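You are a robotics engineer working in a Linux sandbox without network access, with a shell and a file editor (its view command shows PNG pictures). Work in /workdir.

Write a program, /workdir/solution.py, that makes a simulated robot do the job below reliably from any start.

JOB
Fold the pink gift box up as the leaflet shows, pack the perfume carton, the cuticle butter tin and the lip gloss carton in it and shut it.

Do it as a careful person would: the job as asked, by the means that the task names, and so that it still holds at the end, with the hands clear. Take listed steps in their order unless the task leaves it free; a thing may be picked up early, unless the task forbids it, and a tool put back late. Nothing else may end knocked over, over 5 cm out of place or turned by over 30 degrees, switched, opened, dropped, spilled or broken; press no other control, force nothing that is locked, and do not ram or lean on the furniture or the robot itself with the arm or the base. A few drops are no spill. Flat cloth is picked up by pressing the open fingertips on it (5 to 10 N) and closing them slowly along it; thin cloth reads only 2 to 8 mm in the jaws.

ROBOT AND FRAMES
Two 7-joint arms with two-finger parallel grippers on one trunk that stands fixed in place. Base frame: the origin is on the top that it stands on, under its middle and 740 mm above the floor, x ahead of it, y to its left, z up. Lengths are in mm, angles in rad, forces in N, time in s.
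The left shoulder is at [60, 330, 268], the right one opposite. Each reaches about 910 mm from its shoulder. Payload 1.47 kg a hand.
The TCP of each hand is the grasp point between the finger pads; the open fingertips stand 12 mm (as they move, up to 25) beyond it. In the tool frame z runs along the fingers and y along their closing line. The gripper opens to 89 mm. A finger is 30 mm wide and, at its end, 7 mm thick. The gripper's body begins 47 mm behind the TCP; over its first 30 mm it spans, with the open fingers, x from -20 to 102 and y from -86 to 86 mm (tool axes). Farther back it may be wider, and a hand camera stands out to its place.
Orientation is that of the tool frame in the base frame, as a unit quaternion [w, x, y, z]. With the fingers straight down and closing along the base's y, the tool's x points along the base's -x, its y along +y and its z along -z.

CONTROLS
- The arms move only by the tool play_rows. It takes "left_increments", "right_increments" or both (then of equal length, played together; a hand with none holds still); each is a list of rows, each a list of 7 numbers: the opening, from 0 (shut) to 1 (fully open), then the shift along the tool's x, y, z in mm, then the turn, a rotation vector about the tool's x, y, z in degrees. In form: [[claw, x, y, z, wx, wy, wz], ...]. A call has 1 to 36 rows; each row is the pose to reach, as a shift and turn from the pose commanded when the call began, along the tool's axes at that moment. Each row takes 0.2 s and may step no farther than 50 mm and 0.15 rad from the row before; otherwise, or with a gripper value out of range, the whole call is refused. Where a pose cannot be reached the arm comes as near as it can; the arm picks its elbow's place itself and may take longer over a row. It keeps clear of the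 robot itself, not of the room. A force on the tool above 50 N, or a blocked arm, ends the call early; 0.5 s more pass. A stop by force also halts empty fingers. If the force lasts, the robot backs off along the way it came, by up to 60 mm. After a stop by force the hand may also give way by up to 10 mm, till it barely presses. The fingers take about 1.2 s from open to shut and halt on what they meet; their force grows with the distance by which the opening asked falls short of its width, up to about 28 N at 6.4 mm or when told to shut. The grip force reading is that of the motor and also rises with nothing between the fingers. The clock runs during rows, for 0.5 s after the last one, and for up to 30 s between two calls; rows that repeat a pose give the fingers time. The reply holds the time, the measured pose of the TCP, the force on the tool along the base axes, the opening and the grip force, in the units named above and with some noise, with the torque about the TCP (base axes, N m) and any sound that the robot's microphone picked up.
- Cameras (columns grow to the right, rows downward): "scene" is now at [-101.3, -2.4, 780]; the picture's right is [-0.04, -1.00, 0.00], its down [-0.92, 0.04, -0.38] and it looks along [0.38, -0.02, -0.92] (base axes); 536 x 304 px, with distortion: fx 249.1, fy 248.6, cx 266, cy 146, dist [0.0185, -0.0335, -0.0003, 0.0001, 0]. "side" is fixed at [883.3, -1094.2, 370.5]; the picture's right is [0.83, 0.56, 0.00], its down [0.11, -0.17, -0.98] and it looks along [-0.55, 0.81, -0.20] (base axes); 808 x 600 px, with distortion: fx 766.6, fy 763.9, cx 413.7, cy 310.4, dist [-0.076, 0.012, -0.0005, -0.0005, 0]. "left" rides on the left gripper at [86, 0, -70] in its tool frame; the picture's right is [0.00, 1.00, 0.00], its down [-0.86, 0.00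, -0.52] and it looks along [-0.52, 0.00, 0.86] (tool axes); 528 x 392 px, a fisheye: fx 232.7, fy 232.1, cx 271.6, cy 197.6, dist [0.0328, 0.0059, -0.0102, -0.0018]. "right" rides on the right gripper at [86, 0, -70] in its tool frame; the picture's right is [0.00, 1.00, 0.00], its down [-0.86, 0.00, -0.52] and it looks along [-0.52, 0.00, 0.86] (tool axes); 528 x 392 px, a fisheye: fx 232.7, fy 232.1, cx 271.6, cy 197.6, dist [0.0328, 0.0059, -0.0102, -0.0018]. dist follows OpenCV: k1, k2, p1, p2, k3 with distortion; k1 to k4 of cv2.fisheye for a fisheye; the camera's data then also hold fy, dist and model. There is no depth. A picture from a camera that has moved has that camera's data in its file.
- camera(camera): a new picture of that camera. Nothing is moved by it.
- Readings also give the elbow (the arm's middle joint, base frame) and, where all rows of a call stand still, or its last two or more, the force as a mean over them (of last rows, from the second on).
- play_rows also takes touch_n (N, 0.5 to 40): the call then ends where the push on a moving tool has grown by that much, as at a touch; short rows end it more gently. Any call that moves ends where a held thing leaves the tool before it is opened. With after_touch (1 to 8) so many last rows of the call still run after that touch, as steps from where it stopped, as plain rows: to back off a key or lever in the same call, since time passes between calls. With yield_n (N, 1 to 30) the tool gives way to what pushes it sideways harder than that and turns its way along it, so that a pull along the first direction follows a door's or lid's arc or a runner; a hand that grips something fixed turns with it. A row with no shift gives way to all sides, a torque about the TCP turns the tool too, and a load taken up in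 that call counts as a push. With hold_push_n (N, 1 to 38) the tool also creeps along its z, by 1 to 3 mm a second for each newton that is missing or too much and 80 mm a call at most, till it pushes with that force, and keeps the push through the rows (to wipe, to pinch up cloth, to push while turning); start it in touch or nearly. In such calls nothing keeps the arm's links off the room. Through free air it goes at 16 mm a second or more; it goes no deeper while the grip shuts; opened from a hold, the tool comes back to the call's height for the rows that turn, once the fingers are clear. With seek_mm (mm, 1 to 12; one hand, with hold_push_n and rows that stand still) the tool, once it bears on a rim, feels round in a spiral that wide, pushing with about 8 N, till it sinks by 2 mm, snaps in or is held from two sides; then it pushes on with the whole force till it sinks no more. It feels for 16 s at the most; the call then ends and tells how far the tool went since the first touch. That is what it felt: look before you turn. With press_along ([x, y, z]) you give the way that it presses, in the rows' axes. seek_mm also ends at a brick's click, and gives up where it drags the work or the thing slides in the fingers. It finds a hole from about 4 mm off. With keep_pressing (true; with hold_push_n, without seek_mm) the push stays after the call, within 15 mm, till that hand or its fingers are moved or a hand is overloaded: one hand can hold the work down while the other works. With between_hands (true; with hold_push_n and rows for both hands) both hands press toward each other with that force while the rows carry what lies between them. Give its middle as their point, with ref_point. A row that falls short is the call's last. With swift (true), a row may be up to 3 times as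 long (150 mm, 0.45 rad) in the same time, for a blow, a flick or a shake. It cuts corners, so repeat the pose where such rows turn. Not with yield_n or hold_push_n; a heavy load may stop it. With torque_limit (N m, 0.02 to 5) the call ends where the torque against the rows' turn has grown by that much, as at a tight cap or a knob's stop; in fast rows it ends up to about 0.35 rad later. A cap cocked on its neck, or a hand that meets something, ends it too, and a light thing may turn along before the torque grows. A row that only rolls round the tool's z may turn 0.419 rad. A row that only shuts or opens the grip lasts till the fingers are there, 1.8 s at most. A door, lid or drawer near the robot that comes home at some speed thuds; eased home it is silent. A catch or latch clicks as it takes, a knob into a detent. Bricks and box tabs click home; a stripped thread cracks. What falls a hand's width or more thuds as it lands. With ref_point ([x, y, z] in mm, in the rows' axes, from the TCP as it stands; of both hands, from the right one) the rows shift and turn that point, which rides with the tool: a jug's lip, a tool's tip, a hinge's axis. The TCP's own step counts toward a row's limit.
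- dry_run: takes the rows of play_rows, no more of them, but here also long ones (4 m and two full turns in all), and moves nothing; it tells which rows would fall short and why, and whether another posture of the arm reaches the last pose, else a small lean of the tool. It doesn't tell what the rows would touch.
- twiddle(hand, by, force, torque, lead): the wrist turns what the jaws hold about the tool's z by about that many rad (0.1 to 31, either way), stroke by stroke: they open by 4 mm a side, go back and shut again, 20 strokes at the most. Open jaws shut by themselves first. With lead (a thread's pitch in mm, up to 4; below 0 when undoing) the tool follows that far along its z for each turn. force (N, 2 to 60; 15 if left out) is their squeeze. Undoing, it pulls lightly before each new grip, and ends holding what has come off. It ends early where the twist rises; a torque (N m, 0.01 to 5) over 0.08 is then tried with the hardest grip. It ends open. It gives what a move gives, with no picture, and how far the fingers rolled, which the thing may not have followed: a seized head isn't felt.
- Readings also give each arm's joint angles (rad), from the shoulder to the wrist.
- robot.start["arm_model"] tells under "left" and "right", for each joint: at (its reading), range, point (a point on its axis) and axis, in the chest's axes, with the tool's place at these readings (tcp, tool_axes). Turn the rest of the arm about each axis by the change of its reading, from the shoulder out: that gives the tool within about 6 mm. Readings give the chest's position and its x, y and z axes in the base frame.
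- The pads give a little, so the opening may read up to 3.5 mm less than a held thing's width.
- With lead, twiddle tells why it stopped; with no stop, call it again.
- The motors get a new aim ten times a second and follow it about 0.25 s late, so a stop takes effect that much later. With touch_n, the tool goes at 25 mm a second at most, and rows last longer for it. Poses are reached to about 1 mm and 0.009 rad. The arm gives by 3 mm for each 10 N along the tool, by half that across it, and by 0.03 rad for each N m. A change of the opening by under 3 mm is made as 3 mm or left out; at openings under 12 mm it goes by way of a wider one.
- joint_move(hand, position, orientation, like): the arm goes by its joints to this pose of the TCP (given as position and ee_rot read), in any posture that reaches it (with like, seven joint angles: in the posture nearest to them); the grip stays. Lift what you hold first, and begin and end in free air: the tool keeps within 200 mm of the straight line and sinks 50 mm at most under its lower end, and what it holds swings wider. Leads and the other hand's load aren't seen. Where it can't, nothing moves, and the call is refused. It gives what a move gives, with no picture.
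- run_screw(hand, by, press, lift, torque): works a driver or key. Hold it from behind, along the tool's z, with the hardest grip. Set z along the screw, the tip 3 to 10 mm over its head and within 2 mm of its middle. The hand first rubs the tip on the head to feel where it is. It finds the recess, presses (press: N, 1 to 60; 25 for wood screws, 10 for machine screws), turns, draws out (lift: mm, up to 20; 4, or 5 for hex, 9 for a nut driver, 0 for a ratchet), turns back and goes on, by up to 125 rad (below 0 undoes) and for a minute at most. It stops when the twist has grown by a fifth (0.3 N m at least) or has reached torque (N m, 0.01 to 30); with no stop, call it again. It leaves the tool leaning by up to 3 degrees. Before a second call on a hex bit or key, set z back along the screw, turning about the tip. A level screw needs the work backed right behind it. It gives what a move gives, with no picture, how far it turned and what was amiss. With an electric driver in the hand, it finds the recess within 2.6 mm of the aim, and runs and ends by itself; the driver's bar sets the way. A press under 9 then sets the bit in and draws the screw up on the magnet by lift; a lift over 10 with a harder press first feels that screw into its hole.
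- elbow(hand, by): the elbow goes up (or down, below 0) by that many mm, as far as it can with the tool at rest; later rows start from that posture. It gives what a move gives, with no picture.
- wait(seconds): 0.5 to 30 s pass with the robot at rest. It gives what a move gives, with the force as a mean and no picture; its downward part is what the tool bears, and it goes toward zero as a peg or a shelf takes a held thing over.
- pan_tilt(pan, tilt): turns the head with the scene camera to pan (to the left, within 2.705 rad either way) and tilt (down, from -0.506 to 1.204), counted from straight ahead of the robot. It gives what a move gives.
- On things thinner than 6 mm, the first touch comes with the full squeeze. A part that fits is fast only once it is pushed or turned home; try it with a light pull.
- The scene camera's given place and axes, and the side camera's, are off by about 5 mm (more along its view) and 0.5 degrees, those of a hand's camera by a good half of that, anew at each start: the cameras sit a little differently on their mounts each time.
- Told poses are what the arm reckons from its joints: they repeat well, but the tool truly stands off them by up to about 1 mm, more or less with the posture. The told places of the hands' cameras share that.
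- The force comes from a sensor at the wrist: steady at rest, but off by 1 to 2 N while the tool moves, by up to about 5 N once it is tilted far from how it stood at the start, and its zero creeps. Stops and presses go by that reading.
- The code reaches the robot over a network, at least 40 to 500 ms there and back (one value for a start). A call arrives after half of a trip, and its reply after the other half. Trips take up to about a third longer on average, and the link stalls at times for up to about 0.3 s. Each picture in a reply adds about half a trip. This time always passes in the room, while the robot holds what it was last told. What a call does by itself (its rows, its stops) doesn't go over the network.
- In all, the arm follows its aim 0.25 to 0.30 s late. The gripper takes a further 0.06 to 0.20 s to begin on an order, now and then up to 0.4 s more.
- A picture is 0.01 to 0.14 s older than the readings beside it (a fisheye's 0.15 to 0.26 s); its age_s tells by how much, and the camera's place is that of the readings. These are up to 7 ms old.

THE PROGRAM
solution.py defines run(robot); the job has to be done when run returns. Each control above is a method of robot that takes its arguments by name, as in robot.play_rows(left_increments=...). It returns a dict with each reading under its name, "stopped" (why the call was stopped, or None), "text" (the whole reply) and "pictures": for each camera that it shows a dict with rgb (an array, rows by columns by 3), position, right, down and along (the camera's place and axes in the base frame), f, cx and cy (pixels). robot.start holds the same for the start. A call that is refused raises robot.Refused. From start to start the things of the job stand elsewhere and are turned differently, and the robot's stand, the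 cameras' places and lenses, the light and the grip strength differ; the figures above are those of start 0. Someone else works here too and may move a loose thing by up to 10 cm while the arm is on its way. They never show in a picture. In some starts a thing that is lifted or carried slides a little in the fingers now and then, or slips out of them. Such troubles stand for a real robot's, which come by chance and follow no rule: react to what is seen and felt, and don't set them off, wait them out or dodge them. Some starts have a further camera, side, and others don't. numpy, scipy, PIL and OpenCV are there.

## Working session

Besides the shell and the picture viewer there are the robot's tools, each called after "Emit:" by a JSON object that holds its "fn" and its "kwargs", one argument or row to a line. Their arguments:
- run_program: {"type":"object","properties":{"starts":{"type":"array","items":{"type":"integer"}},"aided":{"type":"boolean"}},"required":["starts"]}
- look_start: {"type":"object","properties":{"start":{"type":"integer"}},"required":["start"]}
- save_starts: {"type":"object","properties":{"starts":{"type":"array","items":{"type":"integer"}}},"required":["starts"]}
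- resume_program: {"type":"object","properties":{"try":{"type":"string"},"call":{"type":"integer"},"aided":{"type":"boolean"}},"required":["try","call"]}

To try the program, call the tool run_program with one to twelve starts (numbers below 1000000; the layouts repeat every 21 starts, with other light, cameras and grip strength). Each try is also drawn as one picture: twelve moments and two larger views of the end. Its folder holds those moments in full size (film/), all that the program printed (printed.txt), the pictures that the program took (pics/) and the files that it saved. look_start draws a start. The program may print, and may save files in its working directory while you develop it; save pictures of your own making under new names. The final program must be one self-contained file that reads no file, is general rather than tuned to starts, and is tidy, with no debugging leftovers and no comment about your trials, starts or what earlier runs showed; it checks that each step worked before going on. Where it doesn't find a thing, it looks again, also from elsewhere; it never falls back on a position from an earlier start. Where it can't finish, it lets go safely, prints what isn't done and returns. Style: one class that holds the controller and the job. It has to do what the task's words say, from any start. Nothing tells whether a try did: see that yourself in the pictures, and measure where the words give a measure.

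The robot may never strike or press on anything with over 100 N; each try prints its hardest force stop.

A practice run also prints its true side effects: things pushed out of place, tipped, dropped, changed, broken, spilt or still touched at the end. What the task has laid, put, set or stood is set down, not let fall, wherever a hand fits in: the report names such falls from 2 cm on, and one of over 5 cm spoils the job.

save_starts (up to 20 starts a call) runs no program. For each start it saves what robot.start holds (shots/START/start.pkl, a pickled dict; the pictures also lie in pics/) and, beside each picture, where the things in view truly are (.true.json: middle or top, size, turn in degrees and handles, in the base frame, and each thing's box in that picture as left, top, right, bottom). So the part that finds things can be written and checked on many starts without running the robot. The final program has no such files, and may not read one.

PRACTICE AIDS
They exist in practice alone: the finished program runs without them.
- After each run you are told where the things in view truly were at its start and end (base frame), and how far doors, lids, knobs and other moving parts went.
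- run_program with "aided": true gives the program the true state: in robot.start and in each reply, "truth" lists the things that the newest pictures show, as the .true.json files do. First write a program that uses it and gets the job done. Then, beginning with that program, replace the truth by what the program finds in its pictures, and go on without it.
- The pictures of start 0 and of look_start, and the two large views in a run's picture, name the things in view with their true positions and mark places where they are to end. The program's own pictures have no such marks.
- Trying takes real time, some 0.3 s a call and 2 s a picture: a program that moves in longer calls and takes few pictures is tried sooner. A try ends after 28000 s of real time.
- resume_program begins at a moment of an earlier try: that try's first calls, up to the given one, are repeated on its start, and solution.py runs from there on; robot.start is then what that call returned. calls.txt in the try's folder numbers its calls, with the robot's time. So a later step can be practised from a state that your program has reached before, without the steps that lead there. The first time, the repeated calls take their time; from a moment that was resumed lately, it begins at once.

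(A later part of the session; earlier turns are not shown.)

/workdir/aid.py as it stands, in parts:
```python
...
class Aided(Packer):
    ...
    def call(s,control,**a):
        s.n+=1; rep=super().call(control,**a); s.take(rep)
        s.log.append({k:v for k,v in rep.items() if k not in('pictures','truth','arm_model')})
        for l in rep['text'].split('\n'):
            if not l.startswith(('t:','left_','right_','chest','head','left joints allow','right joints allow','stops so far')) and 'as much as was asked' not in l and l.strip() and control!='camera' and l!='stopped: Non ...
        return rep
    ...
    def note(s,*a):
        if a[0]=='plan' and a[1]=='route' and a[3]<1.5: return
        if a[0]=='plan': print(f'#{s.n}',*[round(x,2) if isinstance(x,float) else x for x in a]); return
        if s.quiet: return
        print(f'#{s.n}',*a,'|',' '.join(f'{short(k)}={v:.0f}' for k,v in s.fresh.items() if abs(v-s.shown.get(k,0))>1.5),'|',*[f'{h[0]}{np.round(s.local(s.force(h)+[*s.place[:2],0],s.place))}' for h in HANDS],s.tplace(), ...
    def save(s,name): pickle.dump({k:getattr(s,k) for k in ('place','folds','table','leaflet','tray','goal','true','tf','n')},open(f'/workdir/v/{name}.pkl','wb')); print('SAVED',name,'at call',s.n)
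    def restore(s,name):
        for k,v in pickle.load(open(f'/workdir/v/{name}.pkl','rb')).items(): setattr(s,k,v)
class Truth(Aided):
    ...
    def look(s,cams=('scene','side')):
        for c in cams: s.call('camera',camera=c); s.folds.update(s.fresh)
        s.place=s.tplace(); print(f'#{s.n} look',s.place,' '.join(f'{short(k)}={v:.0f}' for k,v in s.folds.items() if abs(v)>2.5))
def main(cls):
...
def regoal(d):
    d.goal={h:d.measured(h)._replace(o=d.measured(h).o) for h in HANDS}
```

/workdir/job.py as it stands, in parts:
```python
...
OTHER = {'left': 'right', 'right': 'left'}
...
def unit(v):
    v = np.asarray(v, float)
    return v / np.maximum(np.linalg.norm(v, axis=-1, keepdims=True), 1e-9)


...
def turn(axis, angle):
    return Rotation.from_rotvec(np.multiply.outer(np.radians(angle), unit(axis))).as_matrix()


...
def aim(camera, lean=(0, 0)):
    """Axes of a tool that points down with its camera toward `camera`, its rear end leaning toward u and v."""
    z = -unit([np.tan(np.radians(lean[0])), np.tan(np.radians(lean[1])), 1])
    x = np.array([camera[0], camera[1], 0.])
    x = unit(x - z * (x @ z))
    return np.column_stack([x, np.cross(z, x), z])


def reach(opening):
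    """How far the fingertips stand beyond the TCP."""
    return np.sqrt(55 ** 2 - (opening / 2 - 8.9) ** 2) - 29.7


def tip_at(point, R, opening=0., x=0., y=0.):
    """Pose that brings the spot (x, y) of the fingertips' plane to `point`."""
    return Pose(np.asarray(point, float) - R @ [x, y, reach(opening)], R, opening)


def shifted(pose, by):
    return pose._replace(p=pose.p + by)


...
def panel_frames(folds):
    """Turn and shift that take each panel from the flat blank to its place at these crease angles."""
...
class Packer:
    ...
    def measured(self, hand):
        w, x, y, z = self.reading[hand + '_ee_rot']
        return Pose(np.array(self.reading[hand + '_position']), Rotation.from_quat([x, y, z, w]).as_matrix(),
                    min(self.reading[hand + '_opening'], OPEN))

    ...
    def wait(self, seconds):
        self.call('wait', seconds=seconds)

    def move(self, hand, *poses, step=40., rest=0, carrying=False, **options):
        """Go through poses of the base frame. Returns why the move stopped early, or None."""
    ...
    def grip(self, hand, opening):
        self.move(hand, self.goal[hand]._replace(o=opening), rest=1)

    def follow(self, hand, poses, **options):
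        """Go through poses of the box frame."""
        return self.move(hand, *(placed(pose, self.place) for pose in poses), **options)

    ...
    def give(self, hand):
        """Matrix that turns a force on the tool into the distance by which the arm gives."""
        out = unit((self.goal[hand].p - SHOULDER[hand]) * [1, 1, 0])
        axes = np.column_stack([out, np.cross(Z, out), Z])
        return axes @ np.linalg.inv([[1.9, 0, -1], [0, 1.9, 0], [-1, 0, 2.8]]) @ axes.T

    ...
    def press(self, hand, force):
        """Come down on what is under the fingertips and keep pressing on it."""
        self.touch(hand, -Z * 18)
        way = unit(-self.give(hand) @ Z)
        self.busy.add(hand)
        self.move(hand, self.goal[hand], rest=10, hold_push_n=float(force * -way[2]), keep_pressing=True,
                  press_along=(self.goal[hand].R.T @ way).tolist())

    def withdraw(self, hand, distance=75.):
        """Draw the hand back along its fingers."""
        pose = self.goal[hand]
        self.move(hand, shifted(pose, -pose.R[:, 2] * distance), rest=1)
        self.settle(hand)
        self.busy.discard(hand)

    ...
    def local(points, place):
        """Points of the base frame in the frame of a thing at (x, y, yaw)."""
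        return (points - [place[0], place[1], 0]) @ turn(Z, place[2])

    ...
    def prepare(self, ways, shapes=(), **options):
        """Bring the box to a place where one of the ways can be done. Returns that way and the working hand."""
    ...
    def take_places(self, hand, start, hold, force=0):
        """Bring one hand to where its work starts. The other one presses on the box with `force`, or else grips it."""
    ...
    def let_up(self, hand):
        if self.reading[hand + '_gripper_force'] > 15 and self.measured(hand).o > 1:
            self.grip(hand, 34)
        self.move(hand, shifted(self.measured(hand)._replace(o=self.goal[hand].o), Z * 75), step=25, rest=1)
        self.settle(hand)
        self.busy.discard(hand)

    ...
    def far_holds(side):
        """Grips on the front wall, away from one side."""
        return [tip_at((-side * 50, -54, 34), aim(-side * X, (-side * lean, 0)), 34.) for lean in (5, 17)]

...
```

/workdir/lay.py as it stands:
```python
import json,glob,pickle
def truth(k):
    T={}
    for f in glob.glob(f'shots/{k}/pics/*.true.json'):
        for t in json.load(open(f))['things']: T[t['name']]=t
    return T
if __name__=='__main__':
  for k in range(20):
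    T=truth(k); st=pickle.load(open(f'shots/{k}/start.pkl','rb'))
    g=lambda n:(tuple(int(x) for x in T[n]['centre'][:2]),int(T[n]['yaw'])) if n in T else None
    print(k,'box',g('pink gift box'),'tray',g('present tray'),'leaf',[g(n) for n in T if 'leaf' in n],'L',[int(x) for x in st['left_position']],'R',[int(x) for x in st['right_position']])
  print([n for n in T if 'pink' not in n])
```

```bash
cd /workdir && cat src/e_job.py aid.py solution.py build.py
```

```text
    # ---- Ways of touching the card

    @staticmethod
    def at_edge(hinge, out, radius, angle, lag=0., lean=0., kink=0.):
        """Shut fingers with their narrow side behind a flap's edge, and their tips `lag` past that edge."""
        out = np.array([*out, 0.])
        edge = np.array([*hinge, CARD / 2]) + radius * (out * cos(angle) + Z * sin(angle))
        slope = min(lean, 90 - angle - kink)
        point = edge - lag * (out * sin(slope) + Z * cos(slope)) + (out * sin(angle) - Z * cos(angle)) * CARD / 2
        point[2] = max(point[2], 2.5 + 30 * sin(lean))
        return tip_at(point, aim(out, out * lean), x=-15)

    def behind(self, panel, spot, R, folds):
        """Shut fingers against the outer face of a panel, at a spot (u, v) of the flat blank."""
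        turned, shift = panel_frames({**self.folds, **folds})[panel]
        normal = np.clip(-4 * R.T @ turned[:, 2], -1, 1)
        return tip_at(turned @ [*spot, 0] + shift, R, x=-15 * normal[0], y=-11 * normal[1])

    def prepare(self, ways, shapes=(), **options):
        """Bring the box to a place where one of the ways can be done. Returns that way and the working hand."""
        for attempt in range(8):
            cost, way, hand, place, carry = self.plan(ways, shapes, stay=.6 + .4 * attempt, **options)
            self.note('plan', cost, hand, place, way.get('tag'))
            if carry is None:
                return way, hand
            self.carry(*carry)
            self.look()
        raise Blocked('the box does not come to a place where the hands can work on it')

    def carry(self, hand, hold, path):
        """Slide the box along a path of places: by its front wall, or by pressing on it while it is flat."""
        above = shifted(hold, Z * 50)
        self.travel(hand, placed(above, path[0]), [placed(hold, place) for place in path])
        if self.folds['front'] < 60:
            self.drag(hand, hold, path)
            return
        self.take_wall(hand, hold)
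        self.move(hand, *(placed(hold._replace(o=0), place) for place in path[1:]), step=20, rest=1)
        self.place = path[-1]
        self.grip(hand, hold.o)
        self.withdraw(hand, 50)

    def drag(self, hand, hold, path):
        """The flat blank follows the fingertips by about two thirds of their way."""
        way = (path[-1] - path[0]) * [1, 1, 0]
        way = unit(way) * min(np.linalg.norm(way), 110)
        start = shifted(placed(hold, path[0]), -way / 4)
        self.move(hand, shifted(start, Z * 10), rest=1)
        self.touch(hand, -Z * 18)
        self.move(hand, self.goal[hand], rest=3, hold_push_n=10)
        self.move(hand, shifted(self.goal[hand], way * 1.5), step=7, hold_push_n=10)
        self.place = self.place + way
        self.withdraw(hand, 50)

    def take_places(self, hand, start, hold, force=0):
        """Bring one hand to where its work starts. The other one presses on the box with `force`, or else grips it."""
        holder = OTHER[hand]
        above = {hand: placed(start, self.place), holder: placed(shifted(hold, Z * 75), self.place)}
        first = max(HANDS, key=lambda h: self.route(h, above[h], above[OTHER[h]])[1] + .5 * (h == holder))
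        self.travel(first, above[first], [placed(hold, self.place)] * (first == holder))
        self.busy.add(first)
        if first == hand:
            self.travel(holder, above[holder])
        if force:
            self.follow(holder, [shifted(hold, Z * 14)], rest=1)
            self.press(holder, force)
        else:
            self.take_wall(holder, hold)
        if first == holder:
            self.travel(hand, above[hand])
        self.busy.discard(hand)

    def take_wall(self, hand, hold):
        self.follow(hand, [shifted(hold, Z * 42)])
        self.ease(hand, hold)
        self.grip(hand, 0)
        self.busy.add(hand)

    def ease(self, hand, *poses):
        """Go through poses of the box frame where nothing should be in the way."""
        if self.follow(hand, poses, step=12, touch_n=7):
            raise Blocked(f'something is in the way of the {hand} hand')

    def let_up(self, hand):
        if self.reading[hand + '_gripper_force'] > 15 and self.measured(hand).o > 1:
            self.grip(hand, 34)
        self.move(hand, shifted(self.measured(hand)._replace(o=self.goal[hand].o), Z * 75), step=25, rest=1)
        self.settle(hand)
        self.busy.discard(hand)

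    def lift_edge(self, hand, hinge, out, radius, top, push):
        """Raise a flat flap by friction: push on its edge and swing the fingertip up round its crease.

        Returns whether the flap is still felt at the top of the swing.
        """
        outward = turn(Z, self.place[2]) @ [*out, 0]
        self.follow(hand, [shifted(self.at_edge(hinge, out, radius + 7, 0), Z * 3)], rest=2)
        zero = self.force(hand)
        self.touch(hand, -Z * 12, 2)
        level, give = self.goal[hand], self.give(hand)
        wanted = outward * (push + 1) + Z * 3
        self.move(hand, shifted(level, -outward * 7 - Z * .5), shifted(level, -outward * 7 - .7 * give @ wanted),
                  step=5, rest=1)
        self.load(hand, wanted, zero)
        start = shifted(self.goal[hand], give @ (Z * 3 + outward * push))
        rays = [outward * cos(angle) + Z * sin(angle) for angle in np.linspace(0, top, 7)[1:]]
        self.move(hand, *(shifted(start, (ray - outward) * radius - give @ ray * push) for ray in rays), rest=2)
        return (self.force(hand) - zero) @ outward > 2.5

    # ---- The steps of the leaflet

    def fold_front(self):
        ways = []
        for side, camera in itertools.product((1, -1), (X, -X)):
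            sweep = [self.at_edge((-side * 30, -54), -Y[:2], 61, angle, 15) for angle in range(14, 151, 8)]
            flick = self.at_edge((side * 50, -54), -Y[:2], 70, 0)
            ways.append(dict(side=side, sweep=sweep, work=[flick, sweep[0], sweep[9], sweep[-1]], tag=(side, camera),
                             hold=tip_at((side * 58, 22, CARD), aim(camera, (side * 22, 8)))))
        way, hand = self.prepare(ways, [{'front': 90}], turning=False)
        self.take_places(hand, shifted(way['work'][0], Z * 50), way['hold'], 25)
        lifted = self.lift_edge(hand, (way['side'] * 50, -54), -Y[:2], 63, 42, 11)
        self.note('flick', lifted)
        self.wait(1)
        clear = shifted(self.at_edge((way['side'] * 50, -54), -Y[:2], 78, 0), Z * 3)
        sweep = way['sweep']
        self.follow(hand, [shifted(clear, Z * 35), clear, shifted(sweep[0], -Y * 14), *sweep], rest=1)
        self.note('pushed')
        self.wait(8)
        self.follow(hand, [*sweep[:8:-1], shifted(sweep[9], -Y * 25), shifted(sweep[9], -Y * 25 + Z * 50)])
        self.let_up(OTHER[hand])
        self.folds.update(front=86)

    def lift_tuck(self):
        ways = [dict(u=u, work=[self.at_edge((u, 221.4), Y[:2], 63, angle) for angle in (0, 50)], tag=(u, camera, lean),
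                     hold=tip_at((u, 168, CARD), aim(camera, (lean, -18))))
                for u in (-45, 45) for camera in (X, -X, -Y) for lean in (-15, 15)]
        way, hand = self.prepare(ways)
        self.take_places(hand, shifted(way['work'][0], Z * 50), way['hold'], 25)
        lifted = self.lift_edge(hand, (way['u'], 221.4), Y[:2], 56.6, 52, 11)
        self.note('flick', lifted)
        self.wait(3)
        self.follow(hand, [shifted(way['work'][1], Y * 35), shifted(way['work'][1], Y * 35 + Z * 30)])
        self.let_up(OTHER[hand])
        self.folds.update(tuck=25)

    def fold_back(self):
        """Swing the back wall up by the tuck flap's edge, then push it on over by the lid."""
        ways = []
        for side, u, (spot, lean) in itertools.product((1, -1), (0, 55), ((155, 25), (203, 6))):
            hinge = (side * u, 54)
            up = [self.at_edge(hinge, Y[:2], 218, angle, 16, np.interp(angle, (20, 70), (25, 0)), 22)
                  for angle in range(6, 115, 6)]
            over = [self.at_edge(hinge, Y[:2], np.interp(angle, (90, 125, 144), (167, 135, 120)), angle, 28,
                                 np.interp(angle, (55, 105), (25, 0))) for angle in range(42, 145, 6)]
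            ways.append(dict(work=[shifted(up[0], Y * 16), *up, *over], up=up, over=over, tag=(side, u, spot),
                             hold=tip_at((side * spot, 0, CARD), aim(side * X, (side * lean, 0)), OPEN)))
        way, hand = self.prepare(ways, [{'back': 45}, {'back': 90}, {'back': 135}])
        up, over = way['up'], way['over']
        self.take_places(hand, shifted(way['work'][0], Z * 50), way['hold'], 22)
        self.follow(hand, [way['work'][0], *up], step=25)
        self.note('up')
        self.wait(5)
        self.follow(hand, [*up[:7:-1], shifted(up[7], Y * 15), over[0]], step=25)
        self.note('again')
        for k in range(0, len(over), 4):
            self.follow(hand, over[k:k + 4], step=25)
            self.note('back', k)
        self.wait(8)
        self.follow(hand, [*over[:4:-1], shifted(over[5], Y * 20 + Z * 10), shifted(over[5], Y * 20 + Z * 90)], step=25)
        self.let_up(OTHER[hand])
        self.folds.update(back=84)

    @staticmethod
    def far_holds(side):
        """Grips on the front wall, away from one side."""
        return [tip_at((-side * 50, -54, 34), aim(-side * X, (-side * lean, 0)), 34.) for lean in (5, 17)]

    def fold_ear(self, side, wall):
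        """Turn an ear in, past square, so that it springs back to nearly square. `wall` is -1 in front, 1 behind."""
        ear = ('back ear' if wall > 0 else 'front ear', side)
        R = aim((side, -.36), (side * 42, -24)) if wall > 0 else aim(side * X, (side * 20, 0))
        sweep = [self.behind(ear, (side * 123, wall * (86 if wall > 0 else 80)), R, {ear: angle})
                 for angle in np.linspace(self.folds[ear] - 27, 144, 13)]
        sweep[0] = shifted(sweep[0], [side * 6, 8 * (wall > 0), 0])
        entry = shifted(sweep[0], [side * 45, 0, 30])
        back = [pose for pose in sweep[::-1] if side * (pose.p + pose.R[:, 2] * 25)[0] < 118][:6]
        way, hand = self.prepare([dict(work=[entry, *sweep], hold=hold) for hold in self.far_holds(side)])
        self.take_places(hand, entry, way['hold'])
        self.ease(hand, sweep[0])
        for k in range(1, 13, 4):
            self.follow(hand, sweep[k:k + 4], step=20)
            self.note('ear', k)
        self.wait(8)
        self.follow(hand, back, step=20)
        self.withdraw(hand, 70)
        self.let_up(OTHER[hand])
        self.folds[ear] = 82

    def lift_side(self, side):
        """Bend the end of a side flap up, so that a finger can get under it."""
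        out = side * X[:2]
        work = [self.at_edge((side * 160, -12), out, radius, angle) for radius, angle in ((72, 0), (65, 60))]
        way, hand = self.prepare([dict(work=work, hold=hold) for hold in self.far_holds(side)])
        self.take_places(hand, shifted(work[0], Z * 50), way['hold'])
        lifted = self.lift_edge(hand, (side * 160, -12), out, 65, 60, 8)
        self.note('flick', lifted)
        self.wait(4)
        self.follow(hand, [shifted(work[1], side * X * 45), shifted(work[1], side * X * 45 + Z * 40)], step=25)
        self.let_up(OTHER[hand])
        self.folds.update({('outer', side): 2, ('top', side): 3, ('inner', side): 25})

    def tip_lid_back(self):
        """Bend the lid back, so that it leaves room over the box."""
        ways = []
        for side in (1, -1):
            sweep = [self.at_edge((side * 55, 54), -Y[:2], 154, angle, 16) for angle in range(58, 131, 8)]
            sweep = [shifted(pose, Z * 63) for pose in sweep]
            ways += [dict(work=[shifted(sweep[0], Z * 60), *sweep], hold=hold) for hold in self.far_holds(side)]
        way, hand = self.prepare(ways, [{'lid': -40}])
        self.take_places(hand, way['work'][0], way['hold'])
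        self.follow(hand, way['work'][1:], step=25)
        self.note('lid')
        self.wait(6)
        self.follow(hand, way['work'][::-1], step=30)
        self.let_up(OTHER[hand])
        self.folds.update(lid=-16)

    def roll_side(self, side):
        """One finger rolls the inner wall over and down while the other backs the outer wall; then they squeeze.

        The back wall is first pushed upright, or its ear would stand too high for the wall's top to pass.
        """
        keys, outer, top, inner = [], *(self.folds[part, side] for part in ('outer', 'top', 'inner'))
        for angle in np.linspace(outer, 78, 7):
            curl = max(top + inner, 48)
            turned, shift = panel_frames({('outer', side): angle, ('top', side): top, ('inner', side): curl - top})['inner', side]
            u, _, z = turned @ [side * 181, 0, -6] + shift
            keys.append((side * u, z, np.clip(95 - angle - curl, 18, 44), 0 if z < 45 else 30))
        keys[:0] = [(keys[0][0] + out, max(keys[0][1] - 20, 9) + up, keys[0][2], keys[0][3]) for out, up in ((70, 40), (70, 0), (22, 0))]
        keys += [(88, 87, 18, 30), (78, 82, 15, 27), (71, 72, 8, 25), (70, 63, 4, 26), (70, 54, 0, 26), (65, 41, 0, 31),
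                 (61, 30, 0, 35), (70, 24, 0, 26), (78, 25, 0, 18), (84.8, 27, 0, 10)]
        roll = []
        for u, z, lean, opening in keys:
            R = aim(-Y, (side * lean, -8))
            roll.append(tip_at((side * u, -10, z), R, opening, y=-np.sign(side * R[0, 1]) * opening / 2))
        nudge = [self.at_edge((side * 65, 54), Y[:2], 167, angle, 12) for angle in range(68, 101, 4)]
        nudge.insert(0, shifted(nudge[0], Z * 90))
        if self.folds['outer', -side] > 85:
            nudge = []
        way, hand = self.prepare([dict(work=roll + nudge, hold=hold) for hold in self.far_holds(side)])
        self.take_places(hand, (nudge + roll)[0], way['hold'])
        if nudge:
            self.follow(hand, nudge + nudge[::-1], step=25)
            self.travel(hand, placed(roll[0], self.place))
        self.follow(hand, roll[:2], step=20)
        self.call('camera', camera=hand)
        for k, pose in enumerate(roll[2:]):
            self.follow(hand, [pose], step=12, rest=1)
            self.note('roll', k)
        self.grip(hand, 0)
        self.note('shut')
        self.grip(hand, 22)
        self.note('open')
        ridge = tip_at((side * 88.5, -10, 76), aim(-Y, (0, -8)))
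        self.follow(hand, [shifted(ridge, Z * 6)._replace(o=22), ridge], rest=5)
        self.note('above')
        self.press(hand, 28)
        self.note('pressed')
        self.withdraw(hand, 70)
        self.let_up(OTHER[hand])
        self.folds.update({('outer', side): 90, ('top', side): 90, ('inner', side): 90})
import sys,pickle,time,traceback; sys.path.insert(0,'/workdir')
from job import *
import job
np.set_printoptions(precision=1,suppress=True,linewidth=220)
NAMES={'front wall':'front','back wall':'back','lid':'lid','tuck flap':'tuck'}
for sn,s in (('right',1),('left',-1)):
    for a,b in (('front ear','front ear'),('back ear','back ear'),('outer wall','outer'),('wall top','top'),('inner wall','inner'),('lid wing','wing')): NAMES[sn+' '+a]=(b,s)
def short(k): return k if isinstance(k,str) else ''.join(w[0] for w in k[0].split())+'+-'[k[1]<0]
ENV={9:(((21,71,46.7),(1220,800)),(-74,60,41)),2:(((333,-170,-90),(1220,800)),(395.7,-145.3,-94))}
class Aided(Packer):
    """practice wrapper: logs the truth"""
    quiet=False
    def __init__(s,robot):
        super().__init__(robot); s.true={}; s.tf={}; s.fresh={}; s.log=[]; s.n=0; s.take(robot.start); s.sounds=[]; s.shown={}
    def take(s,rep):
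        tr=rep.get('truth') or []
        if isinstance(tr,dict): tr=tr.get('things',[])
        s.fresh={}
        for t in tr:
            n=t['name'].replace('pink gift box ',''); s.true[n]=t
            if n in NAMES: s.tf[NAMES[n]]=s.fresh[NAMES[n]]=t['now']
    def call(s,control,**a):
        s.n+=1; rep=super().call(control,**a); s.take(rep)
        s.log.append({k:v for k,v in rep.items() if k not in('pictures','truth','arm_model')})
        for l in rep['text'].split('\n'):
            if not l.startswith(('t:','left_','right_','chest','head','left joints allow','right joints allow','stops so far')) and 'as much as was asked' not in l and l.strip() and control!='camera' and l!='stopped: None': print('   !',s.n,l[:170])
        return rep
    def tplace(s):
        b=s.true['pink gift box']; return np.array([*b['centre'][:2],b['yaw']],float)
    def note(s,*a):
        if a[0]=='plan' and a[1]=='route' and a[3]<1.5: return
        if a[0]=='plan': print(f'#{s.n}',*[round(x,2) if isinstance(x,float) else x for x in a]); return
        if s.quiet: return
        print(f'#{s.n}',*a,'|',' '.join(f'{short(k)}={v:.0f}' for k,v in s.fresh.items() if abs(v-s.shown.get(k,0))>1.5),'|',*[f'{h[0]}{np.round(s.local(s.force(h)+[*s.place[:2],0],s.place))}' for h in HANDS],s.tplace(),s.true['pink gift box']['tilt']); s.shown.update(s.fresh)
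    def save(s,name): pickle.dump({k:getattr(s,k) for k in ('place','folds','table','leaflet','tray','goal','true','tf','n')},open(f'/workdir/v/{name}.pkl','wb')); print('SAVED',name,'at call',s.n)
    def restore(s,name):
        for k,v in pickle.load(open(f'/workdir/v/{name}.pkl','rb')).items(): setattr(s,k,v)
class Truth(Aided):
    def survey(s,k):
        s.table=(np.array(ENV[k][0][0]),ENV[k][0][1]); s.leaflet=np.array(ENV[k][1],float); T=s.true['present tray']
        s.tray=np.array([*T['centre'][:2],T['yaw']+90]); s.place=s.tplace(); print(s.leaflet,s.tray)
    def look(s,cams=('scene','side')):
        for c in cams: s.call('camera',camera=c); s.folds.update(s.fresh)
        s.place=s.tplace(); print(f'#{s.n} look',s.place,' '.join(f'{short(k)}={v:.0f}' for k,v in s.folds.items() if abs(v)>2.5))
def main(cls):
    def deco(f):
        def run(robot):
            d=cls(robot)
            try: f(d)
            except (Blocked,Failed) as e: print('BLOCKED',d.n,e,[np.round(d.reading[h+'_joint angles'],2).tolist() for h in HANDS]); print(''.join(traceback.format_exc().split('\n')[3:12:2])[:600])
            pickle.dump(d.log,open('log.pkl','wb'))
        return run
    return deco
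def regoal(d):
    d.goal={h:d.measured(h)._replace(o=d.measured(h).o) for h in HANDS}
import sys; sys.path.insert(0,'/workdir')
from aid import *
@main(Truth)
def run(d):
    d.restore('s9g'); regoal(d); d.n=291; d.folds.update({('front ear',-1):80,('back ear',-1):86,'back':88,'lid':-12,'tuck':18}); d.look()
    d.lift_side(-1); d.look(); d.save('s9h')
    d.roll_side(-1); d.look(); d.save('s9i')
import glob
open('/workdir/job.py','w').write(''.join(open(f).read() for f in sorted(glob.glob('/workdir/src/*.py'))).rstrip()+'\n')
```

```bash
cd /workdir && cat runs/052_start9/printed.txt | tail -50; echo ------; cat runs/049_start9/printed.txt | head -50
```

```text
#293 look [260. 125. 105.] front=90 back=88 lid=-12 tuck=18 fe+=90 be+=90 o+=90 t+=94 i+=85 fe-=80 be-=86
#293 plan 0.03 right [260. 125. 105.] None
#306 flick True | fe+=90 i-=51 front=90 t+=94 i+=85 o+=90 t-=13 fe-=80 back=88 be-=86 | l[ 6. -0.  2.] r[-4.  1.  4.] [259. 127. 105.] 0
#312 look [260. 125. 105.] front=90 back=88 lid=-12 tuck=18 fe+=90 be+=90 o+=90 t+=94 i+=85 fe-=80 be-=86 i-=27
SAVED s9h at call 312
#312 plan 0.23 right [260. 125. 105.] None
#321 roll 0 | i-=30 t-=3 be+=90 o-=3 | l[ 0.  1. -0.] r[ 0. -0.  0.] [259. 125. 105.] 0
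#322 roll 1 | i-=44 t-=8 o-=5 | l[ 2.  0. -0.] r[-2. -0. -0.] [259. 125. 105.] 0
#323 roll 2 | o-=16 | l[ 2.  0. -0.] r[-2.  1. -0.] [259. 125. 105.] 0
#324 roll 3 | i-=49 t-=12 o-=26 | l[ 2. -0.  1.] r[-2.  0.  0.] [259. 125. 105.] 0
#325 roll 4 | i-=43 t-=9 o-=42 fe-=85 | l[1. 0. 0.] r[-1. -0. -0.] [259. 125. 105.] 0
#326 roll 5 | i-=40 o-=54 | l[0. 0. 0.] r[-1.  0.  0.] [259. 125. 105.] 0
#327 roll 6 | o-=65 | l[0. 1. 0.] r[-1. -0. -0.] [259. 125. 105.] 0
#328 roll 7 | i-=36 o-=79 | l[ 1.  1. -0.] r[-1. -0.  1.] [259. 125. 105.] 0
#329 roll 8 | o-=89 | l[ 0.  1. -0.] r[-1. -0.  1.] [259. 125. 105.] 0
#330 roll 9 | t-=12 i-=47 | l[ 2.  0. -0.] r[-2. -0.  2.] [259. 125. 105.] 0
#331 roll 10 | t-=21 i-=64 | l[ 1.  0. -0.] r[-1.  1.  4.] [259. 125. 105.] 0
#332 roll 11 | t-=24 i-=88 | l[ 1.  0. -0.] r[-3.  2.  6.] [259. 125. 105.] 0
#333 roll 12 | t-=20 i-=116 | l[ 1.  1. -0.] r[-1. -1.  2.] [259. 125. 105.] 0
#334 roll 13 | t-=18 i-=122 o-=88 | l[-0.  1. -0.] r[-0.  1.  1.] [259. 125. 105.] 0
#335 roll 14 | i-=127 | l[-1.  1. -0.] r[ 0. -1.  1.] [259. 125. 105.] 0
#336 roll 15 | i-=137 o-=90 | l[-3.  1. -0.] r[ 2. -0. -0.] [260. 124. 105.] 0
#337 roll 16 | i-=131 t-=33 | l[-4.  1.  0.] r[ 3. -1. -1.] [260. 124. 105.] 0
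#338 roll 17 | i-=129 t-=41 | l[-4.  2.  1.] r[ 3. -1. -2.] [260. 123. 105.] 0
#339 shut | i-=125 t-=54 | l[-1.  1.  2.] r[-0. -1. -3.] [259. 124. 105.] 0
#340 open | t-=45 | l[-1.  1. -0.] r[ 1. -0. -0.] [259. 125. 105.] 0
#341 above | i-=86 t-=27 fe-=87 o-=52 be-=86 | l[-0.  1.  0.] r[-0. -0. -0.] [259. 125. 105.] 0
#343 pressed | i-=92 | l[-1.  0. -0.] r[-1.  1. 29.] [259. 125. 105.] 0
#348 look [259. 125. 105.] front=90 back=88 lid=-12 tuck=18 fe+=90 be+=90 o+=90 t+=94 i+=85 fe-=86 be-=85 o-=50 t-=25 i-=76
SAVED s9i at call 348
------
#176 look [285. -51.  75.] front=85 back=76 lid=6 tuck=24 fe+=81 be+=79 o+=44 t+=20 i+=9 fe-=-7 be-=-8
#176 plan 0.02 left [285. -51.  75.] None
#183 nudged | front=90 fe-=-7 back=86 tuck=24 be-=-8 lid=7 fe+=85 | l[-1.  0. -0.] r[ 0. -0.  0.] [284. -51.  75.] 0
#188 roll 0 | t+=37 i+=14 front=90 fe-=-7 o+=90 fe+=90 be+=90 lid=6 back=82 | l[1. 1. 1.] r[-2.  0. -0.] [283. -52.  75.] 0
#189 roll 1 | t+=61 i+=18 front=90 fe-=-7 o+=90 fe+=90 be+=90 lid=6 back=82 | l[1. 1. 3.] r[-2. -0. -0.] [284. -52.  75.] 0
#190 roll 2 | t+=74 i+=24 o+=90 fe+=90 front=90 fe-=-7 be+=90 lid=6 back=82 | l[-0.  1.  5.] r[-1.  0.  0.] [284. -52.  75.] 0
#191 roll 3 | t+=81 i+=49 o+=90 fe+=90 front=90 fe-=-7 be+=90 lid=6 back=83 | l[2. 2. 7.] r[-1. -1.  0.] [284. -52.  75.] 0
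#192 roll 4 | t+=85 i+=54 o+=90 fe+=90 be+=90 front=90 fe-=-7 back=83 lid=6 | l[-1. -0.  2.] r[ 1.  0. -0.] [284. -51.  75.] 0
#193 roll 5 | t+=88 i+=57 o+=90 fe+=90 be+=90 front=90 fe-=-7 back=83 lid=6 | l[-1.  0.  1.] r[1. 0. 0.] [284. -51.  75.] 0
#194 roll 6 | i+=70 t+=90 o+=90 fe+=90 be+=90 front=90 fe-=-7 back=84 | l[-2. -0.  1.] r[ 1. -0.  0.] [284. -51.  75.] 0
#195 roll 7 | i+=77 t+=88 o+=89 fe+=89 be+=89 front=90 fe-=-7 back=84 | l[-3. -0. -0.] r[ 3.  1. -0.] [284. -50.  75.] 0
#196 roll 8 | i+=100 t+=73 o+=89 fe+=90 be+=89 front=90 fe-=-6 back=84 | l[-3.  1. -0.] r[3. 0. 0.] [285. -50.  75.] 0
#197 shut | i+=110 t+=70 o+=90 fe+=90 be+=90 front=90 fe-=-6 back=84 | l[-0. -0. -2.] r[-0.  1.  1.] [284. -51.  75.] 0
#198 down | i+=110 t+=70 o+=90 fe+=90 be+=90 front=90 fe-=-6 back=84 | l[ 3.  6. 14.] r[-2. -2.  0.] [284. -52.  75.] 0
#199 open | i+=107 t+=72 o+=90 fe+=90 be+=90 front=90 fe-=-6 back=84 | l[-0.  0. -0.] r[0. 0. 0.] [284. -51.  75.] 0
#200 above | t+=72 front=90 fe-=-6 i+=107 o+=90 fe+=90 be+=90 lid=6 back=84 | l[-0.  0. -0.] r[-0. -0.  0.] [284. -51.  75.] 0
   ! 202 heard: click, click
#202 pressed | t+=95 i+=86 o+=90 front=90 fe+=90 fe-=-6 be+=90 lid=6 back=87 | l[-3.  3. 31.] r[2. 1. 0.] [284. -51.  75.] 0
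#207 look [284. -52.  75.] front=90 back=76 lid=5 tuck=24 fe+=90 be+=90 o+=90 t+=94 i+=85 fe-=-6 be-=-8
SAVED s9g at call 207
#207 plan 0.75 right [285. -50. 105.] None
#218 look [285. -50. 105.] front=90 back=88 lid=5 tuck=24 fe+=90 be+=90 o+=90 t+=94 i+=85 fe-=-6 be-=-8
#218 plan 0.0 right [285. -50. 105.] None
#227 ear 1 | be-=17 fe+=90 front=90 t+=94 i+=85 o+=90 be+=90 | l[ 1. -1.  2.] r[-0.  1. -0.] [285. -50. 105.] 0
#228 ear 5 | be-=70 fe+=90 front=90 t+=94 i+=85 o+=90 fe-=-6 | l[ 2.  1. -0.] r[-1. -0. -1.] [283. -49. 104.] 0
#229 ear 9 | be-=145 fe+=90 front=90 t+=94 i+=85 o+=90 fe-=-6 be+=90 | l[ 0.  1. -0.] r[ 0. -1.  0.] [283. -50. 104.] 0
#236 look [284. -50. 105.] front=90 back=88 lid=5 tuck=24 fe+=90 be+=90 o+=90 t+=94 i+=85 fe-=-6 be-=86
#236 plan 0.0 right [284. -50. 105.] None
#245 ear 1 | fe-=17 fe+=90 front=90 t+=94 i+=85 o+=90 be+=90 be-=86 | l[-1.  2. -0.] r[ 0. -1.  0.] [282. -49. 104.] 0
#246 ear 5 | fe-=81 fe+=90 front=90 t+=94 be-=86 i+=85 o+=90 be+=90 | l[1. 1. 0.] r[-1. -1. -0.] [283. -50. 104.] 0
#247 ear 9 | fe-=135 fe+=90 be-=86 front=90 t+=94 i+=85 o+=90 be+=90 | l[ 0. -0.  0.] r[-0.  1. -0.] [284. -50. 105.] 0
#254 look [283. -50. 105.] front=90 back=88 lid=5 tuck=24 fe+=90 be+=90 o+=90 t+=94 i+=85 fe-=80 be-=86
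#254 plan 0.94 right [285.  50.  90.] None
#267 look [284.  49.  90.] front=90 back=89 lid=5 tuck=24 fe+=90 be+=90 o+=90 t+=94 i+=85 fe-=80 be-=86
#267 plan 0.11 right [284.  49.  90.] None
#282 flick True | fe+=90 i-=21 front=90 t+=94 i+=85 o+=90 t-=17 be+=90 back=89 | l[7. 0. 2.] r[-8.  1.  3.] [283.  52.  89.] 0
#283 side 0 | fe+=90 i-=31 front=90 t+=94 i+=85 o+=90 t-=23 be+=90 o-=8 back=89 | l[ 2. -0.  0.] r[-3.  0.  1.] [283.  50.  90.] 0
#284 side 3 | fe+=90 i-=34 front=89 t+=94 i+=85 o+=90 t-=30 be+=90 o-=26 fe-=81 | l[ 1. -1.  1.] r[-2.  1. -0.] [283.  50.  90.] 0
#285 side 6 | fe+=90 front=90 t+=94 i+=85 o+=90 be+=90 fe-=80 be-=86 back=89 i-=11 | l[-1.  0.  0.] r[-0. -0. -0.] [283.  49.  90.] 0
#286 side 9 | fe+=90 front=90 t+=94 i+=85 o+=90 be+=90 fe-=80 be-=86 lid=7 tuck=24 | l[5. 1. 1.] r[-7. -0.  4.] [282.  52.  89.] 1
#287 side 12 | fe+=90 front=90 t+=94 i+=85 o+=90 be+=90 fe-=80 be-=86 lid=7 tuck=38 | l[13.  4.  8.] r[-14.  -1.   9.] [279.  54.  87.] 3
#293 look [284.  49.  90.] front=90 back=89 lid=6 tuck=24 fe+=90 be+=90 o+=90 t+=94 i+=85 fe-=80 be-=86 o-=50 t-=12 i-=11
SAVED s9h at call 293
#293 plan 0.01 right [284.  49.  90.] None
#302 nudged | fe+=90 front=90 t+=94 i+=85 o+=90 be+=90 back=91 lid=7 tuck=24 fe-=80 | l[-1. -0. -0.] r[-1. -0. -1.] [285.  49.  90.] 0
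#308 roll 0 | fe+=90 front=90 t+=94 i+=85 o+=90 fe-=80 be-=86 o-=5 t-=8 lid=7 | l[-1.  1. -0.] r[ 0.  0. -0.] [285.  49.  90.] 0
#309 roll 1 | fe+=90 front=90 t+=94 i+=85 fe-=80 o+=90 be-=86 o-=5 lid=7 t-=8 | l[-1.  0. -0.] r[-0.  0. -0.] [285.  49.  90.] 0
#310 roll 2 | fe+=90 fe-=80 front=90 t+=94 i+=85 o+=90 be-=86 o-=5 lid=7 t-=8 | l[ 2.  0. -0.] r[-3. -0.  1.] [284.  50.  90.] 0
#311 roll 3 | fe+=90 fe-=80 front=90 t+=94 i+=85 be-=86 o+=90 o-=5 t-=8 lid=9 | l[7. 1. 1.] r[-8. -1.  4.] [283.  52.  89.] 0
#312 roll 4 | fe-=80 fe+=90 be-=86 front=90 t+=94 i+=85 o+=90 o-=5 t-=8 i-=11 | l[8. 2. 1.] r[-10.  -1.   5.] [282.  53.  88.] 1
```

```bash
cd /workdir && ls runs/052_start9 runs/052_start9/film runs/052_start9/pics | head -60; cat clash.py; cat offline.py
```

```text
runs/052_start9:
calls.txt
film
film.png
log.pkl
pics
printed.txt
solution.py

runs/052_start9/film:
00_701s.png
01_702s.png
02_702s.png
03_740s.png
04_740s.png
05_744s.png
06_744s.png
07_785s.png
08_785s.png
09_804s.png
10_804s.png
11_804s.png

runs/052_start9/pics:
349_scene.json
349_scene.png
350_side.json
350_side.png
369_scene.json
369_scene.png
370_side.json
370_side.png
378_right.json
378_right.png
406_scene.json
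406_scene.png
407_side.json
407_side.png
from aid import *
def gboxes(o):
    h=o/2; t=reach(o); B={}
    for s in (1,-1):
        k='+-'[s<0]; Yr=lambda a,b: sorted((s*a,s*b))
        B['tip'+k]=((-15,15),Yr(h,h+7),(t-10,t)); B['fin'+k]=((-15,15),Yr(h,h+13),(t-41,t-10))
        B['fin2'+k]=((-15,15),Yr(h,h+18),(t-50,t-41))
        B['kn'+k]=((-16,16),Yr(max(h*.5-5,0),36+h*.7),(-45,t-50)); B['kn2'+k]=((-16,16),Yr(0,50+.8*h),(-75,t-58))
    B['body0']=((-22,22),(-52,52),(-65,-45)); B['body1']=((-30,30),(-52,52),(-85,-65)); B['body']=((-37,37),(-52,52),(-154,-85))
    B['side']=((-57,-33),(-28,28),(-119,-83)); B['cam']=((74,110),(-15,15),(-100,-65)); B['brk']=((37,90),(-15,15),(-135,-100)); B['wrist']=((-42,42),(-42,42),(-290,-154))
    return {k:np.array(v,float) for k,v in B.items()}
_S={}
def samples(name):
    if name not in _S:
        P=np.array(PANELS[name][3],np.float32); g=np.array([(u,v) for u in np.arange(P[:,0].min(),P[:,0].max(),4) for v in np.arange(P[:,1].min(),P[:,1].max(),4) if cv2.pointPolygonTest(P,(float(u),float(v)),False)>=0]).reshape(-1,2)
        e=np.vstack([np.linspace(a,b,int(np.linalg.norm(a-b)/2)+2) for a,b in zip(P,np.roll(P,1,0))]); q=np.vstack([g,e]); _S[name]=np.c_[q,np.full(len(q),1.5)]
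    return _S[name]
def clash(pose,folds,lim=8,extra=None):
    B=gboxes(pose.o); out=[]
    sets={short(n):samples(n)@R.T+t for n,(R,t) in panel_frames(folds).items() if n}
    sets.update(extra or {})
    for name,W in sets.items():
        Q=(W-pose.p)@pose.R; best=(99,'')
        for k,b in B.items():
            dd=np.maximum(b[:,0]-Q,Q-b[:,1]); dist=(np.linalg.norm(np.maximum(dd,0),axis=1)+np.minimum(dd.max(1),0)).min()-1.5
            best=min(best,(dist,k))
        if best[0]<lim: out.append(f'{name}:{best[1]}={best[0]:.0f}')
    low=min((pose.R@np.array(c)+pose.p)[2] for b in B.values() for c in itertools.product(*b))
    if low<lim: out.append(f'table={low:.0f}')
    return ' '.join(out)
def tools(a,b):
    A=np.vstack([np.array(list(itertools.product(*[np.linspace(l,h,int((h-l)/8)+2) for l,h in bx]))) for bx in gboxes(a.o).values()])@a.R.T+a.p
    Q=(A-b.p)@b.R; return min(((lambda dd:(np.linalg.norm(np.maximum(dd,0),axis=1)+np.minimum(dd.max(1),0)).min())(np.maximum(bx[:,0]-Q,Q-bx[:,1])).round(),k) for k,bx in gboxes(b.o).items())
def worst(s,skip=()):
    v=[(float(x.split('=')[1]),x) for x in s.split() if not x.startswith(skip)]; return min(v) if v else (30,'')
from aid import *
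from lay import truth
class R: pass
def make(k):
    r=R(); r.start=pickle.load(open(f'shots/{k}/start.pkl','rb')); d=Truth(r); T=truth(k)
    d.table=(np.array(ENV[k][0][0]),ENV[k][0][1]); d.leaflet=np.array(ENV[k][1],float); t=T['present tray']; d.tray=np.array([*t['centre'][:2],t['yaw']+90])
    b=T['pink gift box']; d.place=np.array([*b['centre'][:2],b['yaw']]); return d
class Stop(Exception): pass
def plans(d):
    def prep(ways,shapes=(),**o):
        t=time.time(); c,way,hand,place,carry=d.plan(ways,shapes,**o); print('  ',round(c,2),hand,place,way.get('tag'),carry and carry[0],round(time.time()-t,1),'s'); d.place=place; raise Stop
    d.prepare=prep
    def go(f,*a,**after):
        print(f.__name__,a,end='')
        try: f(*a)
        except Stop: pass
    go(d.fold_front); d.folds['front']=86
    go(d.lift_tuck); d.folds['tuck']=25
    go(d.fold_back); d.folds['back']=78
    for s in (1,-1):
        for w in (-1,1): go(d.fold_ear,s,w); d.folds['back ear' if w>0 else 'front ear',s]=82
        go(d.raise_side,s); d.folds['outer',s]=50
        go(d.roll_side,s); d.folds.update({(n,s):90 for n in('outer','top','inner')})
if __name__=='__main__': plans(make(int(sys.argv[1])))
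```

```bash
cd /workdir
cat > solution.py <<'E'
import sys; sys.path.insert(0,'/workdir')
from aid import *
@main(Truth)
def run(d):
    d.restore('s9h'); regoal(d); d.n=312; d.look(); side=-1; self=d
    keys, outer, top, inner = [], *(self.folds[part, side] for part in ('outer', 'top', 'inner'))
    for angle in np.linspace(outer, 78, 7):
        curl = max(top + inner, 48)
        turned, shift = panel_frames({('outer', side): angle, ('top', side): top, ('inner', side): curl - top})['inner', side]
        u, _, z = turned @ [side * 181, 0, -6] + shift
        keys.append((side * u, z, np.clip(95 - angle - curl, 18, 44), 0))
    keys[:0] = [(keys[0][0] + out, max(keys[0][1] - 20, 9) + up, keys[0][2], keys[0][3]) for out, up in ((70, 40), (70, 0), (22, 0))]
    keys += [(91, 83, 15, 0), (88.5, 77, 10, 0)]
    keys2= [(80,72,8,0),(71, 73, 6, 32), (70, 63, 4, 29), (70, 54, 0, 26), (65, 41, 0, 31), (61, 30, 0, 35), (70, 24, 0, 26), (78, 25, 0, 18), (84.8, 27, 0, 10)]
    def P(keys):
        roll = []
        for u, z, lean, opening in keys:
            R = aim(-Y, (side * lean, -8))
            roll.append(tip_at((side * u, -10, z), R, opening, y=-np.sign(side * R[0, 1]) * opening / 2))
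        return roll
    up,roll=P(keys),P(keys2)
    way, hand = self.prepare([dict(work=up+roll, hold=hold) for hold in self.far_holds(side)])
    self.take_places(hand, up[0], way['hold'])
    self.follow(hand, up[:2], step=20)
    self.call('camera', camera=hand)
    tip=lambda: d.local(d.measured(hand).p+d.measured(hand).R[:,2]*reach(d.measured(hand).o),d.place)
    self.follow(hand, up[2:-3], step=12, rest=1)
    for k, pose in enumerate(up[-3:]):
        self.follow(hand, [pose], step=12, rest=1)
        self.note('up', k,tip())
    way=unit(-self.give(hand)@Z); opt=dict(hold_push_n=float(22*-way[2]),press_along=(self.goal[hand].R.T@way).tolist())
    self.move(hand,self.goal[hand],rest=5,**opt); self.note('pressed',tip())
    inward=-side*turn(Z,self.place[2])@X
    for k in range(3):
        self.move(hand,shifted(self.goal[hand],inward*4),step=1.5,rest=1,**opt); self.note('drag',k,tip())
    self.wait(4)
    for k, pose in enumerate(roll):
        self.follow(hand, [pose], step=12, rest=1)
        self.note('roll', k,tip())
    self.grip(hand, 0)
    self.note('shut',self.reading[hand+'_opening'])
    self.grip(hand, 22)
    self.note('open')
    ridge = tip_at((side * 88.5, -10, 76), aim(-Y, (0, -8)))
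    self.follow(hand, [shifted(ridge, Z * 6)._replace(o=22), ridge], rest=5)
    self.note('above')
    self.press(hand, 28)
    self.note('pressed')
    self.withdraw(hand, 70)
    self.let_up(OTHER[hand])
    d.look(); d.save('s9i')
E
cat runs/052_start9/calls.txt | sed -n '305,316p' | cut -c1-150
```

```text
305 732.7 s play_rows
306 735.0 s play_rows
307 739.6 s wait
308 741.3 s play_rows
309 742.8 s play_rows
310 744.3 s play_rows
311 744.5 s camera
312 744.8 s camera
313 751.1 s play_rows
314 752.0 s play_rows
315 754.4 s play_rows
316 756.1 s play_rows
```

Emit:
{"fn": "resume_program", "kwargs": {
  "try": "052_start9",
  "call": 312,
  "aided": true
}}

```text
start 9: the program ran to its end; ended at 817 s after 39 calls; force stops 0; side effects: none; picture: runs/053_start9/film.png
truly, at the start (base frame, mm): pink gift box middle [184.0, -114.0, 2.0], turned 56.0 degrees; perfume carton middle [505.0, 158.0, 13.0], turned -65.0 degrees; pink gift box inside top [181.0, -111.0, 3.0], turned 56.0 degrees; cuticle butter tin middle [432.0, 125.0, 13.0], turned -65.0 degrees; lip gloss carton middle [569.0, 187.0, 13.0], turned -65.0 degrees; pink gift box right front ear middle [318.0, -66.0, 2.0], turned to -0.0 degrees (shut 90.0, open 0.0); present tray middle [496.0, 154.0, 5.0], turned -65.0 degrees; pink gift box front wall middle [255.0, -161.0, 2.0], turned to 0.0 degrees (shut 90.0, open 0.0); pink gift box right outer wall middle [254.0, -10.0, 2.0], turned to -0.0 degrees (shut 90.0, open 0.0); pink gift box right wall top middle [273.0, 19.0, 2.0], turned to 0.0 degrees (shut 90.0, open 0.0); pink gift box right inner wall middle [292.0, 48.0, 2.0], turned to 0.0 degrees (shut 90.0, open 0.0); pink gift box left front ear middle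 [191.0, -255.0, 2.0], turned to -0.0 degrees (shut 90.0, open 0.0); pink gift box right back ear middle [178.0, 28.0, 2.0], turned to 0.0 degrees (shut 90.0, open 0.0); pink gift box back wall middle [113.0, -66.0, 2.0], turned to -0.0 degrees (shut 90.0, open 0.0); pink gift box left outer wall middle [115.0, -218.0, 2.0], turned to -0.0 degrees (shut 90.0, open 0.0)
truly, at the end (base frame, mm): pink gift box middle [260.0, 124.0, 2.0], turned 105.0 degrees; perfume carton middle [505.0, 158.0, 13.0], turned -65.0 degrees; pink gift box inside top [256.0, 123.0, 3.0], turned 105.0 degrees; cuticle butter tin middle [432.0, 125.0, 13.0], turned -65.0 degrees; lip gloss carton middle [569.0, 187.0, 13.0], turned -65.0 degrees; pink gift box left inner wall middle [291.0, 12.0, 72.0], turned to 37.5 degrees (shut 90.0, open 0.0); pink gift box left lid wing middle [226.0, 6.0, 116.0], turned to 0.1 degrees (shut 90.0, open 0.0); pink gift box left wall top middle [297.0, -11.0, 47.0], turned to 57.2 degrees (shut 90.0, open 0.0); pink gift box right wall top middle [237.0, 212.0, 64.0], turned to 94.1 degrees (shut 90.0, open 0.0); pink gift box left front ear middle [313.0, 44.0, 32.0], turned to 85.4 degrees (shut 90.0, open 0.0); pink gift box left back ear middle [255.0, 28.0, 31.0], turned to 86.3 degrees (shut 90.0, open 0.0); pink gift box left outer wall middle [291.0, 11.0, 23.0], turned to 41.7 degrees (shut 90.0, open 0.0); pink gift box front wall middle [313.0, 138.0, 33.0], turned to 89.9 degrees (shut 90.0, open 0.0); pink gift box right inner wall middle [238.0, 208.0, 33.0], turned to 85.3 degrees (shut 90.0, open 0.0); pink gift box right outer wall middle [236.0, 215.0, 33.0], turned to 89.6 degrees (shut 90.0, open 0.0); pink gift box lid middle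 [199.0, 108.0, 116.0], turned to -12.1 degrees (shut 90.0, open 0.0)
truly, parts that move: pink gift box right front ear turns from 90 (shut) to 0 (open) degrees: -0 at the start, -0 to 89.5 on the way, 89.5 at the end; pink gift box front wall turns from 90 (shut) to 0 (open) degrees: 0 at the start, 0 to 90.1 on the way, 89.9 at the end; pink gift box right outer wall turns from 90 (shut) to 0 (open) degrees: -0 at the start, -0 to 89.6 on the way, 89.6 at the end; pink gift box right wall top turns from 90 (shut) to 0 (open) degrees: 0 at the start, 0 to 94.2 on the way, 94.1 at the end; pink gift box right inner wall turns from 90 (shut) to 0 (open) degrees: 0 at the start, 0 to 85.3 on the way, 85.3 at the end; pink gift box left front ear turns from 90 (shut) to 0 (open) degrees: -0 at the start, -0 to 90 on the way, 85.4 at the end; pink gift box right back ear turns from 90 (shut) to 0 (open) degrees: 0 at the start, 0 to 89.5 on the way, 89.5 at the end; pink gift box back wall turns from 90 (shut) to 0 (open) degrees: -0 at the start, -0 to 90.8 on the way, 90.8 at the end
#314 look [260. 125. 105.] front=90 back=88 lid=-12 tuck=18 fe+=90 be+=90 o+=90 t+=94 i+=85 fe-=80 be-=86 i-=27
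#314 plan 0.23 right [260. 125. 105.] None
#324 up 0 [-103.5   -9.6   88.8] | i-=36 t-=6 front=90 t+=94 i+=85 o+=90 o-=78 fe-=88 be-=88 be+=90 | l[ 1.  1. -0.] r[-1.  0.  0.] [260. 125. 105.] 0
#325 up 1 [-91.4  -9.5  83. ] | o-=88 | l[ 0.  1. -0.] r[-1.  0.  1.] [260. 125. 105.] 0
#326 up 2 [-88.8 -10.3  78.7] | i-=42 t-=10 o-=90 | l[ 1.  1. -0.] r[-2. -0.  4.] [260. 125. 105.] 0
#327 pressed [-92.1 -10.3  70. ] | t-=67 i-=37 o-=82 | l[ 1.  1. -0.] r[-1. -4. 12.] [260. 125. 105.] 0
#328 drag 0 [-91.3  -9.6  67.1] | t-=84 i-=26 | l[ 1.  1. -0.] r[-5. -4. 21.] [260. 125. 105.] 0
#329 drag 1 [-85.9  -9.3  66.5] | t-=88 i-=20 o-=85 be-=107 | l[ 1.  1. -0.] r[-2. -3. 21.] [260. 125. 105.] 0
#330 drag 2 [-82.1  -9.4  66.2] | o-=88 be-=114 | l[ 1.  1. -0.] r[-1. -4. 21.] [260. 125. 105.] 0
#332 roll 0 [-81.   -8.1  66.1] | be-=112 | l[-0.  2. -0.] r[-1. -4. 12.] [259. 125. 105.] 0
#333 roll 1 [-88.7  -5.3  61.9] | t-=81 i-=32 o-=80 be-=89 | l[-2.  2. -0.] r[ 0. -3.  5.] [259. 125. 104.] 0
#334 roll 2 [-84.4  -5.4  57.4] | t-=62 i-=63 o-=82 | l[-1.  2.  0.] r[ 0.  0. 16.] [259. 125. 104.] 0
#335 roll 3 [-84.3  -4.4  45.3] | t-=98 i-=53 o-=89 | l[-0.  2. -0.] r[-1. -1.  8.] [259. 125. 104.] 0
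#336 roll 4 [-81.6  -3.4  30.2] | i-=60 | l[-2.  2. -0.] r[ 1. -1.  4.] [260. 125. 105.] 0
#337 roll 5 [-80.   -3.8  23. ] | back=91 | l[-1.  0. -0.] r[-3.  3. 15.] [260. 125. 105.] 0
#338 roll 6 [-81.4  -4.2  23.3] | i-=63 | l[ 0.  0. -1.] r[-3.  6. 25.] [260. 125. 105.] 0
#339 roll 7 [-81.8  -4.3  23.3] |  | l[-0.  1. -0.] r[ 5.  4. 20.] [260. 125. 105.] 0
#340 roll 8 [-84.   -4.9  23.4] |  | l[-5.  0. -0.] r[ 9.  1. 15.] [261. 123. 105.] 0
#341 shut 36.8 |  | l[-6.  0. -0.] r[ 8.  1. 15.] [261. 123. 105.] 0
   ! 342 stopped in row 1 (right hand): the held thing left the tool; the commanded pose is now the measured one
#343 open |  | l[-8. -1. -0.] r[7. 2. 0.] [264. 120. 106.] 1
#344 above | i-=41 t-=67 fe-=87 o-=55 be-=87 | l[-0.  1.  2.] r[-0. -0. -0.] [260. 123. 105.] 1
#346 pressed | i-=46 t-=75 o-=41 | l[-3.  2. -2.] r[ 2. -3. 16.] [260. 124. 105.] 0
#351 look [260. 124. 105.] front=90 back=88 lid=-12 tuck=18 fe+=90 be+=90 o+=90 t+=94 i+=85 fe-=85 be-=86 o-=42 t-=57 i-=38
SAVED s9i at call 351
```

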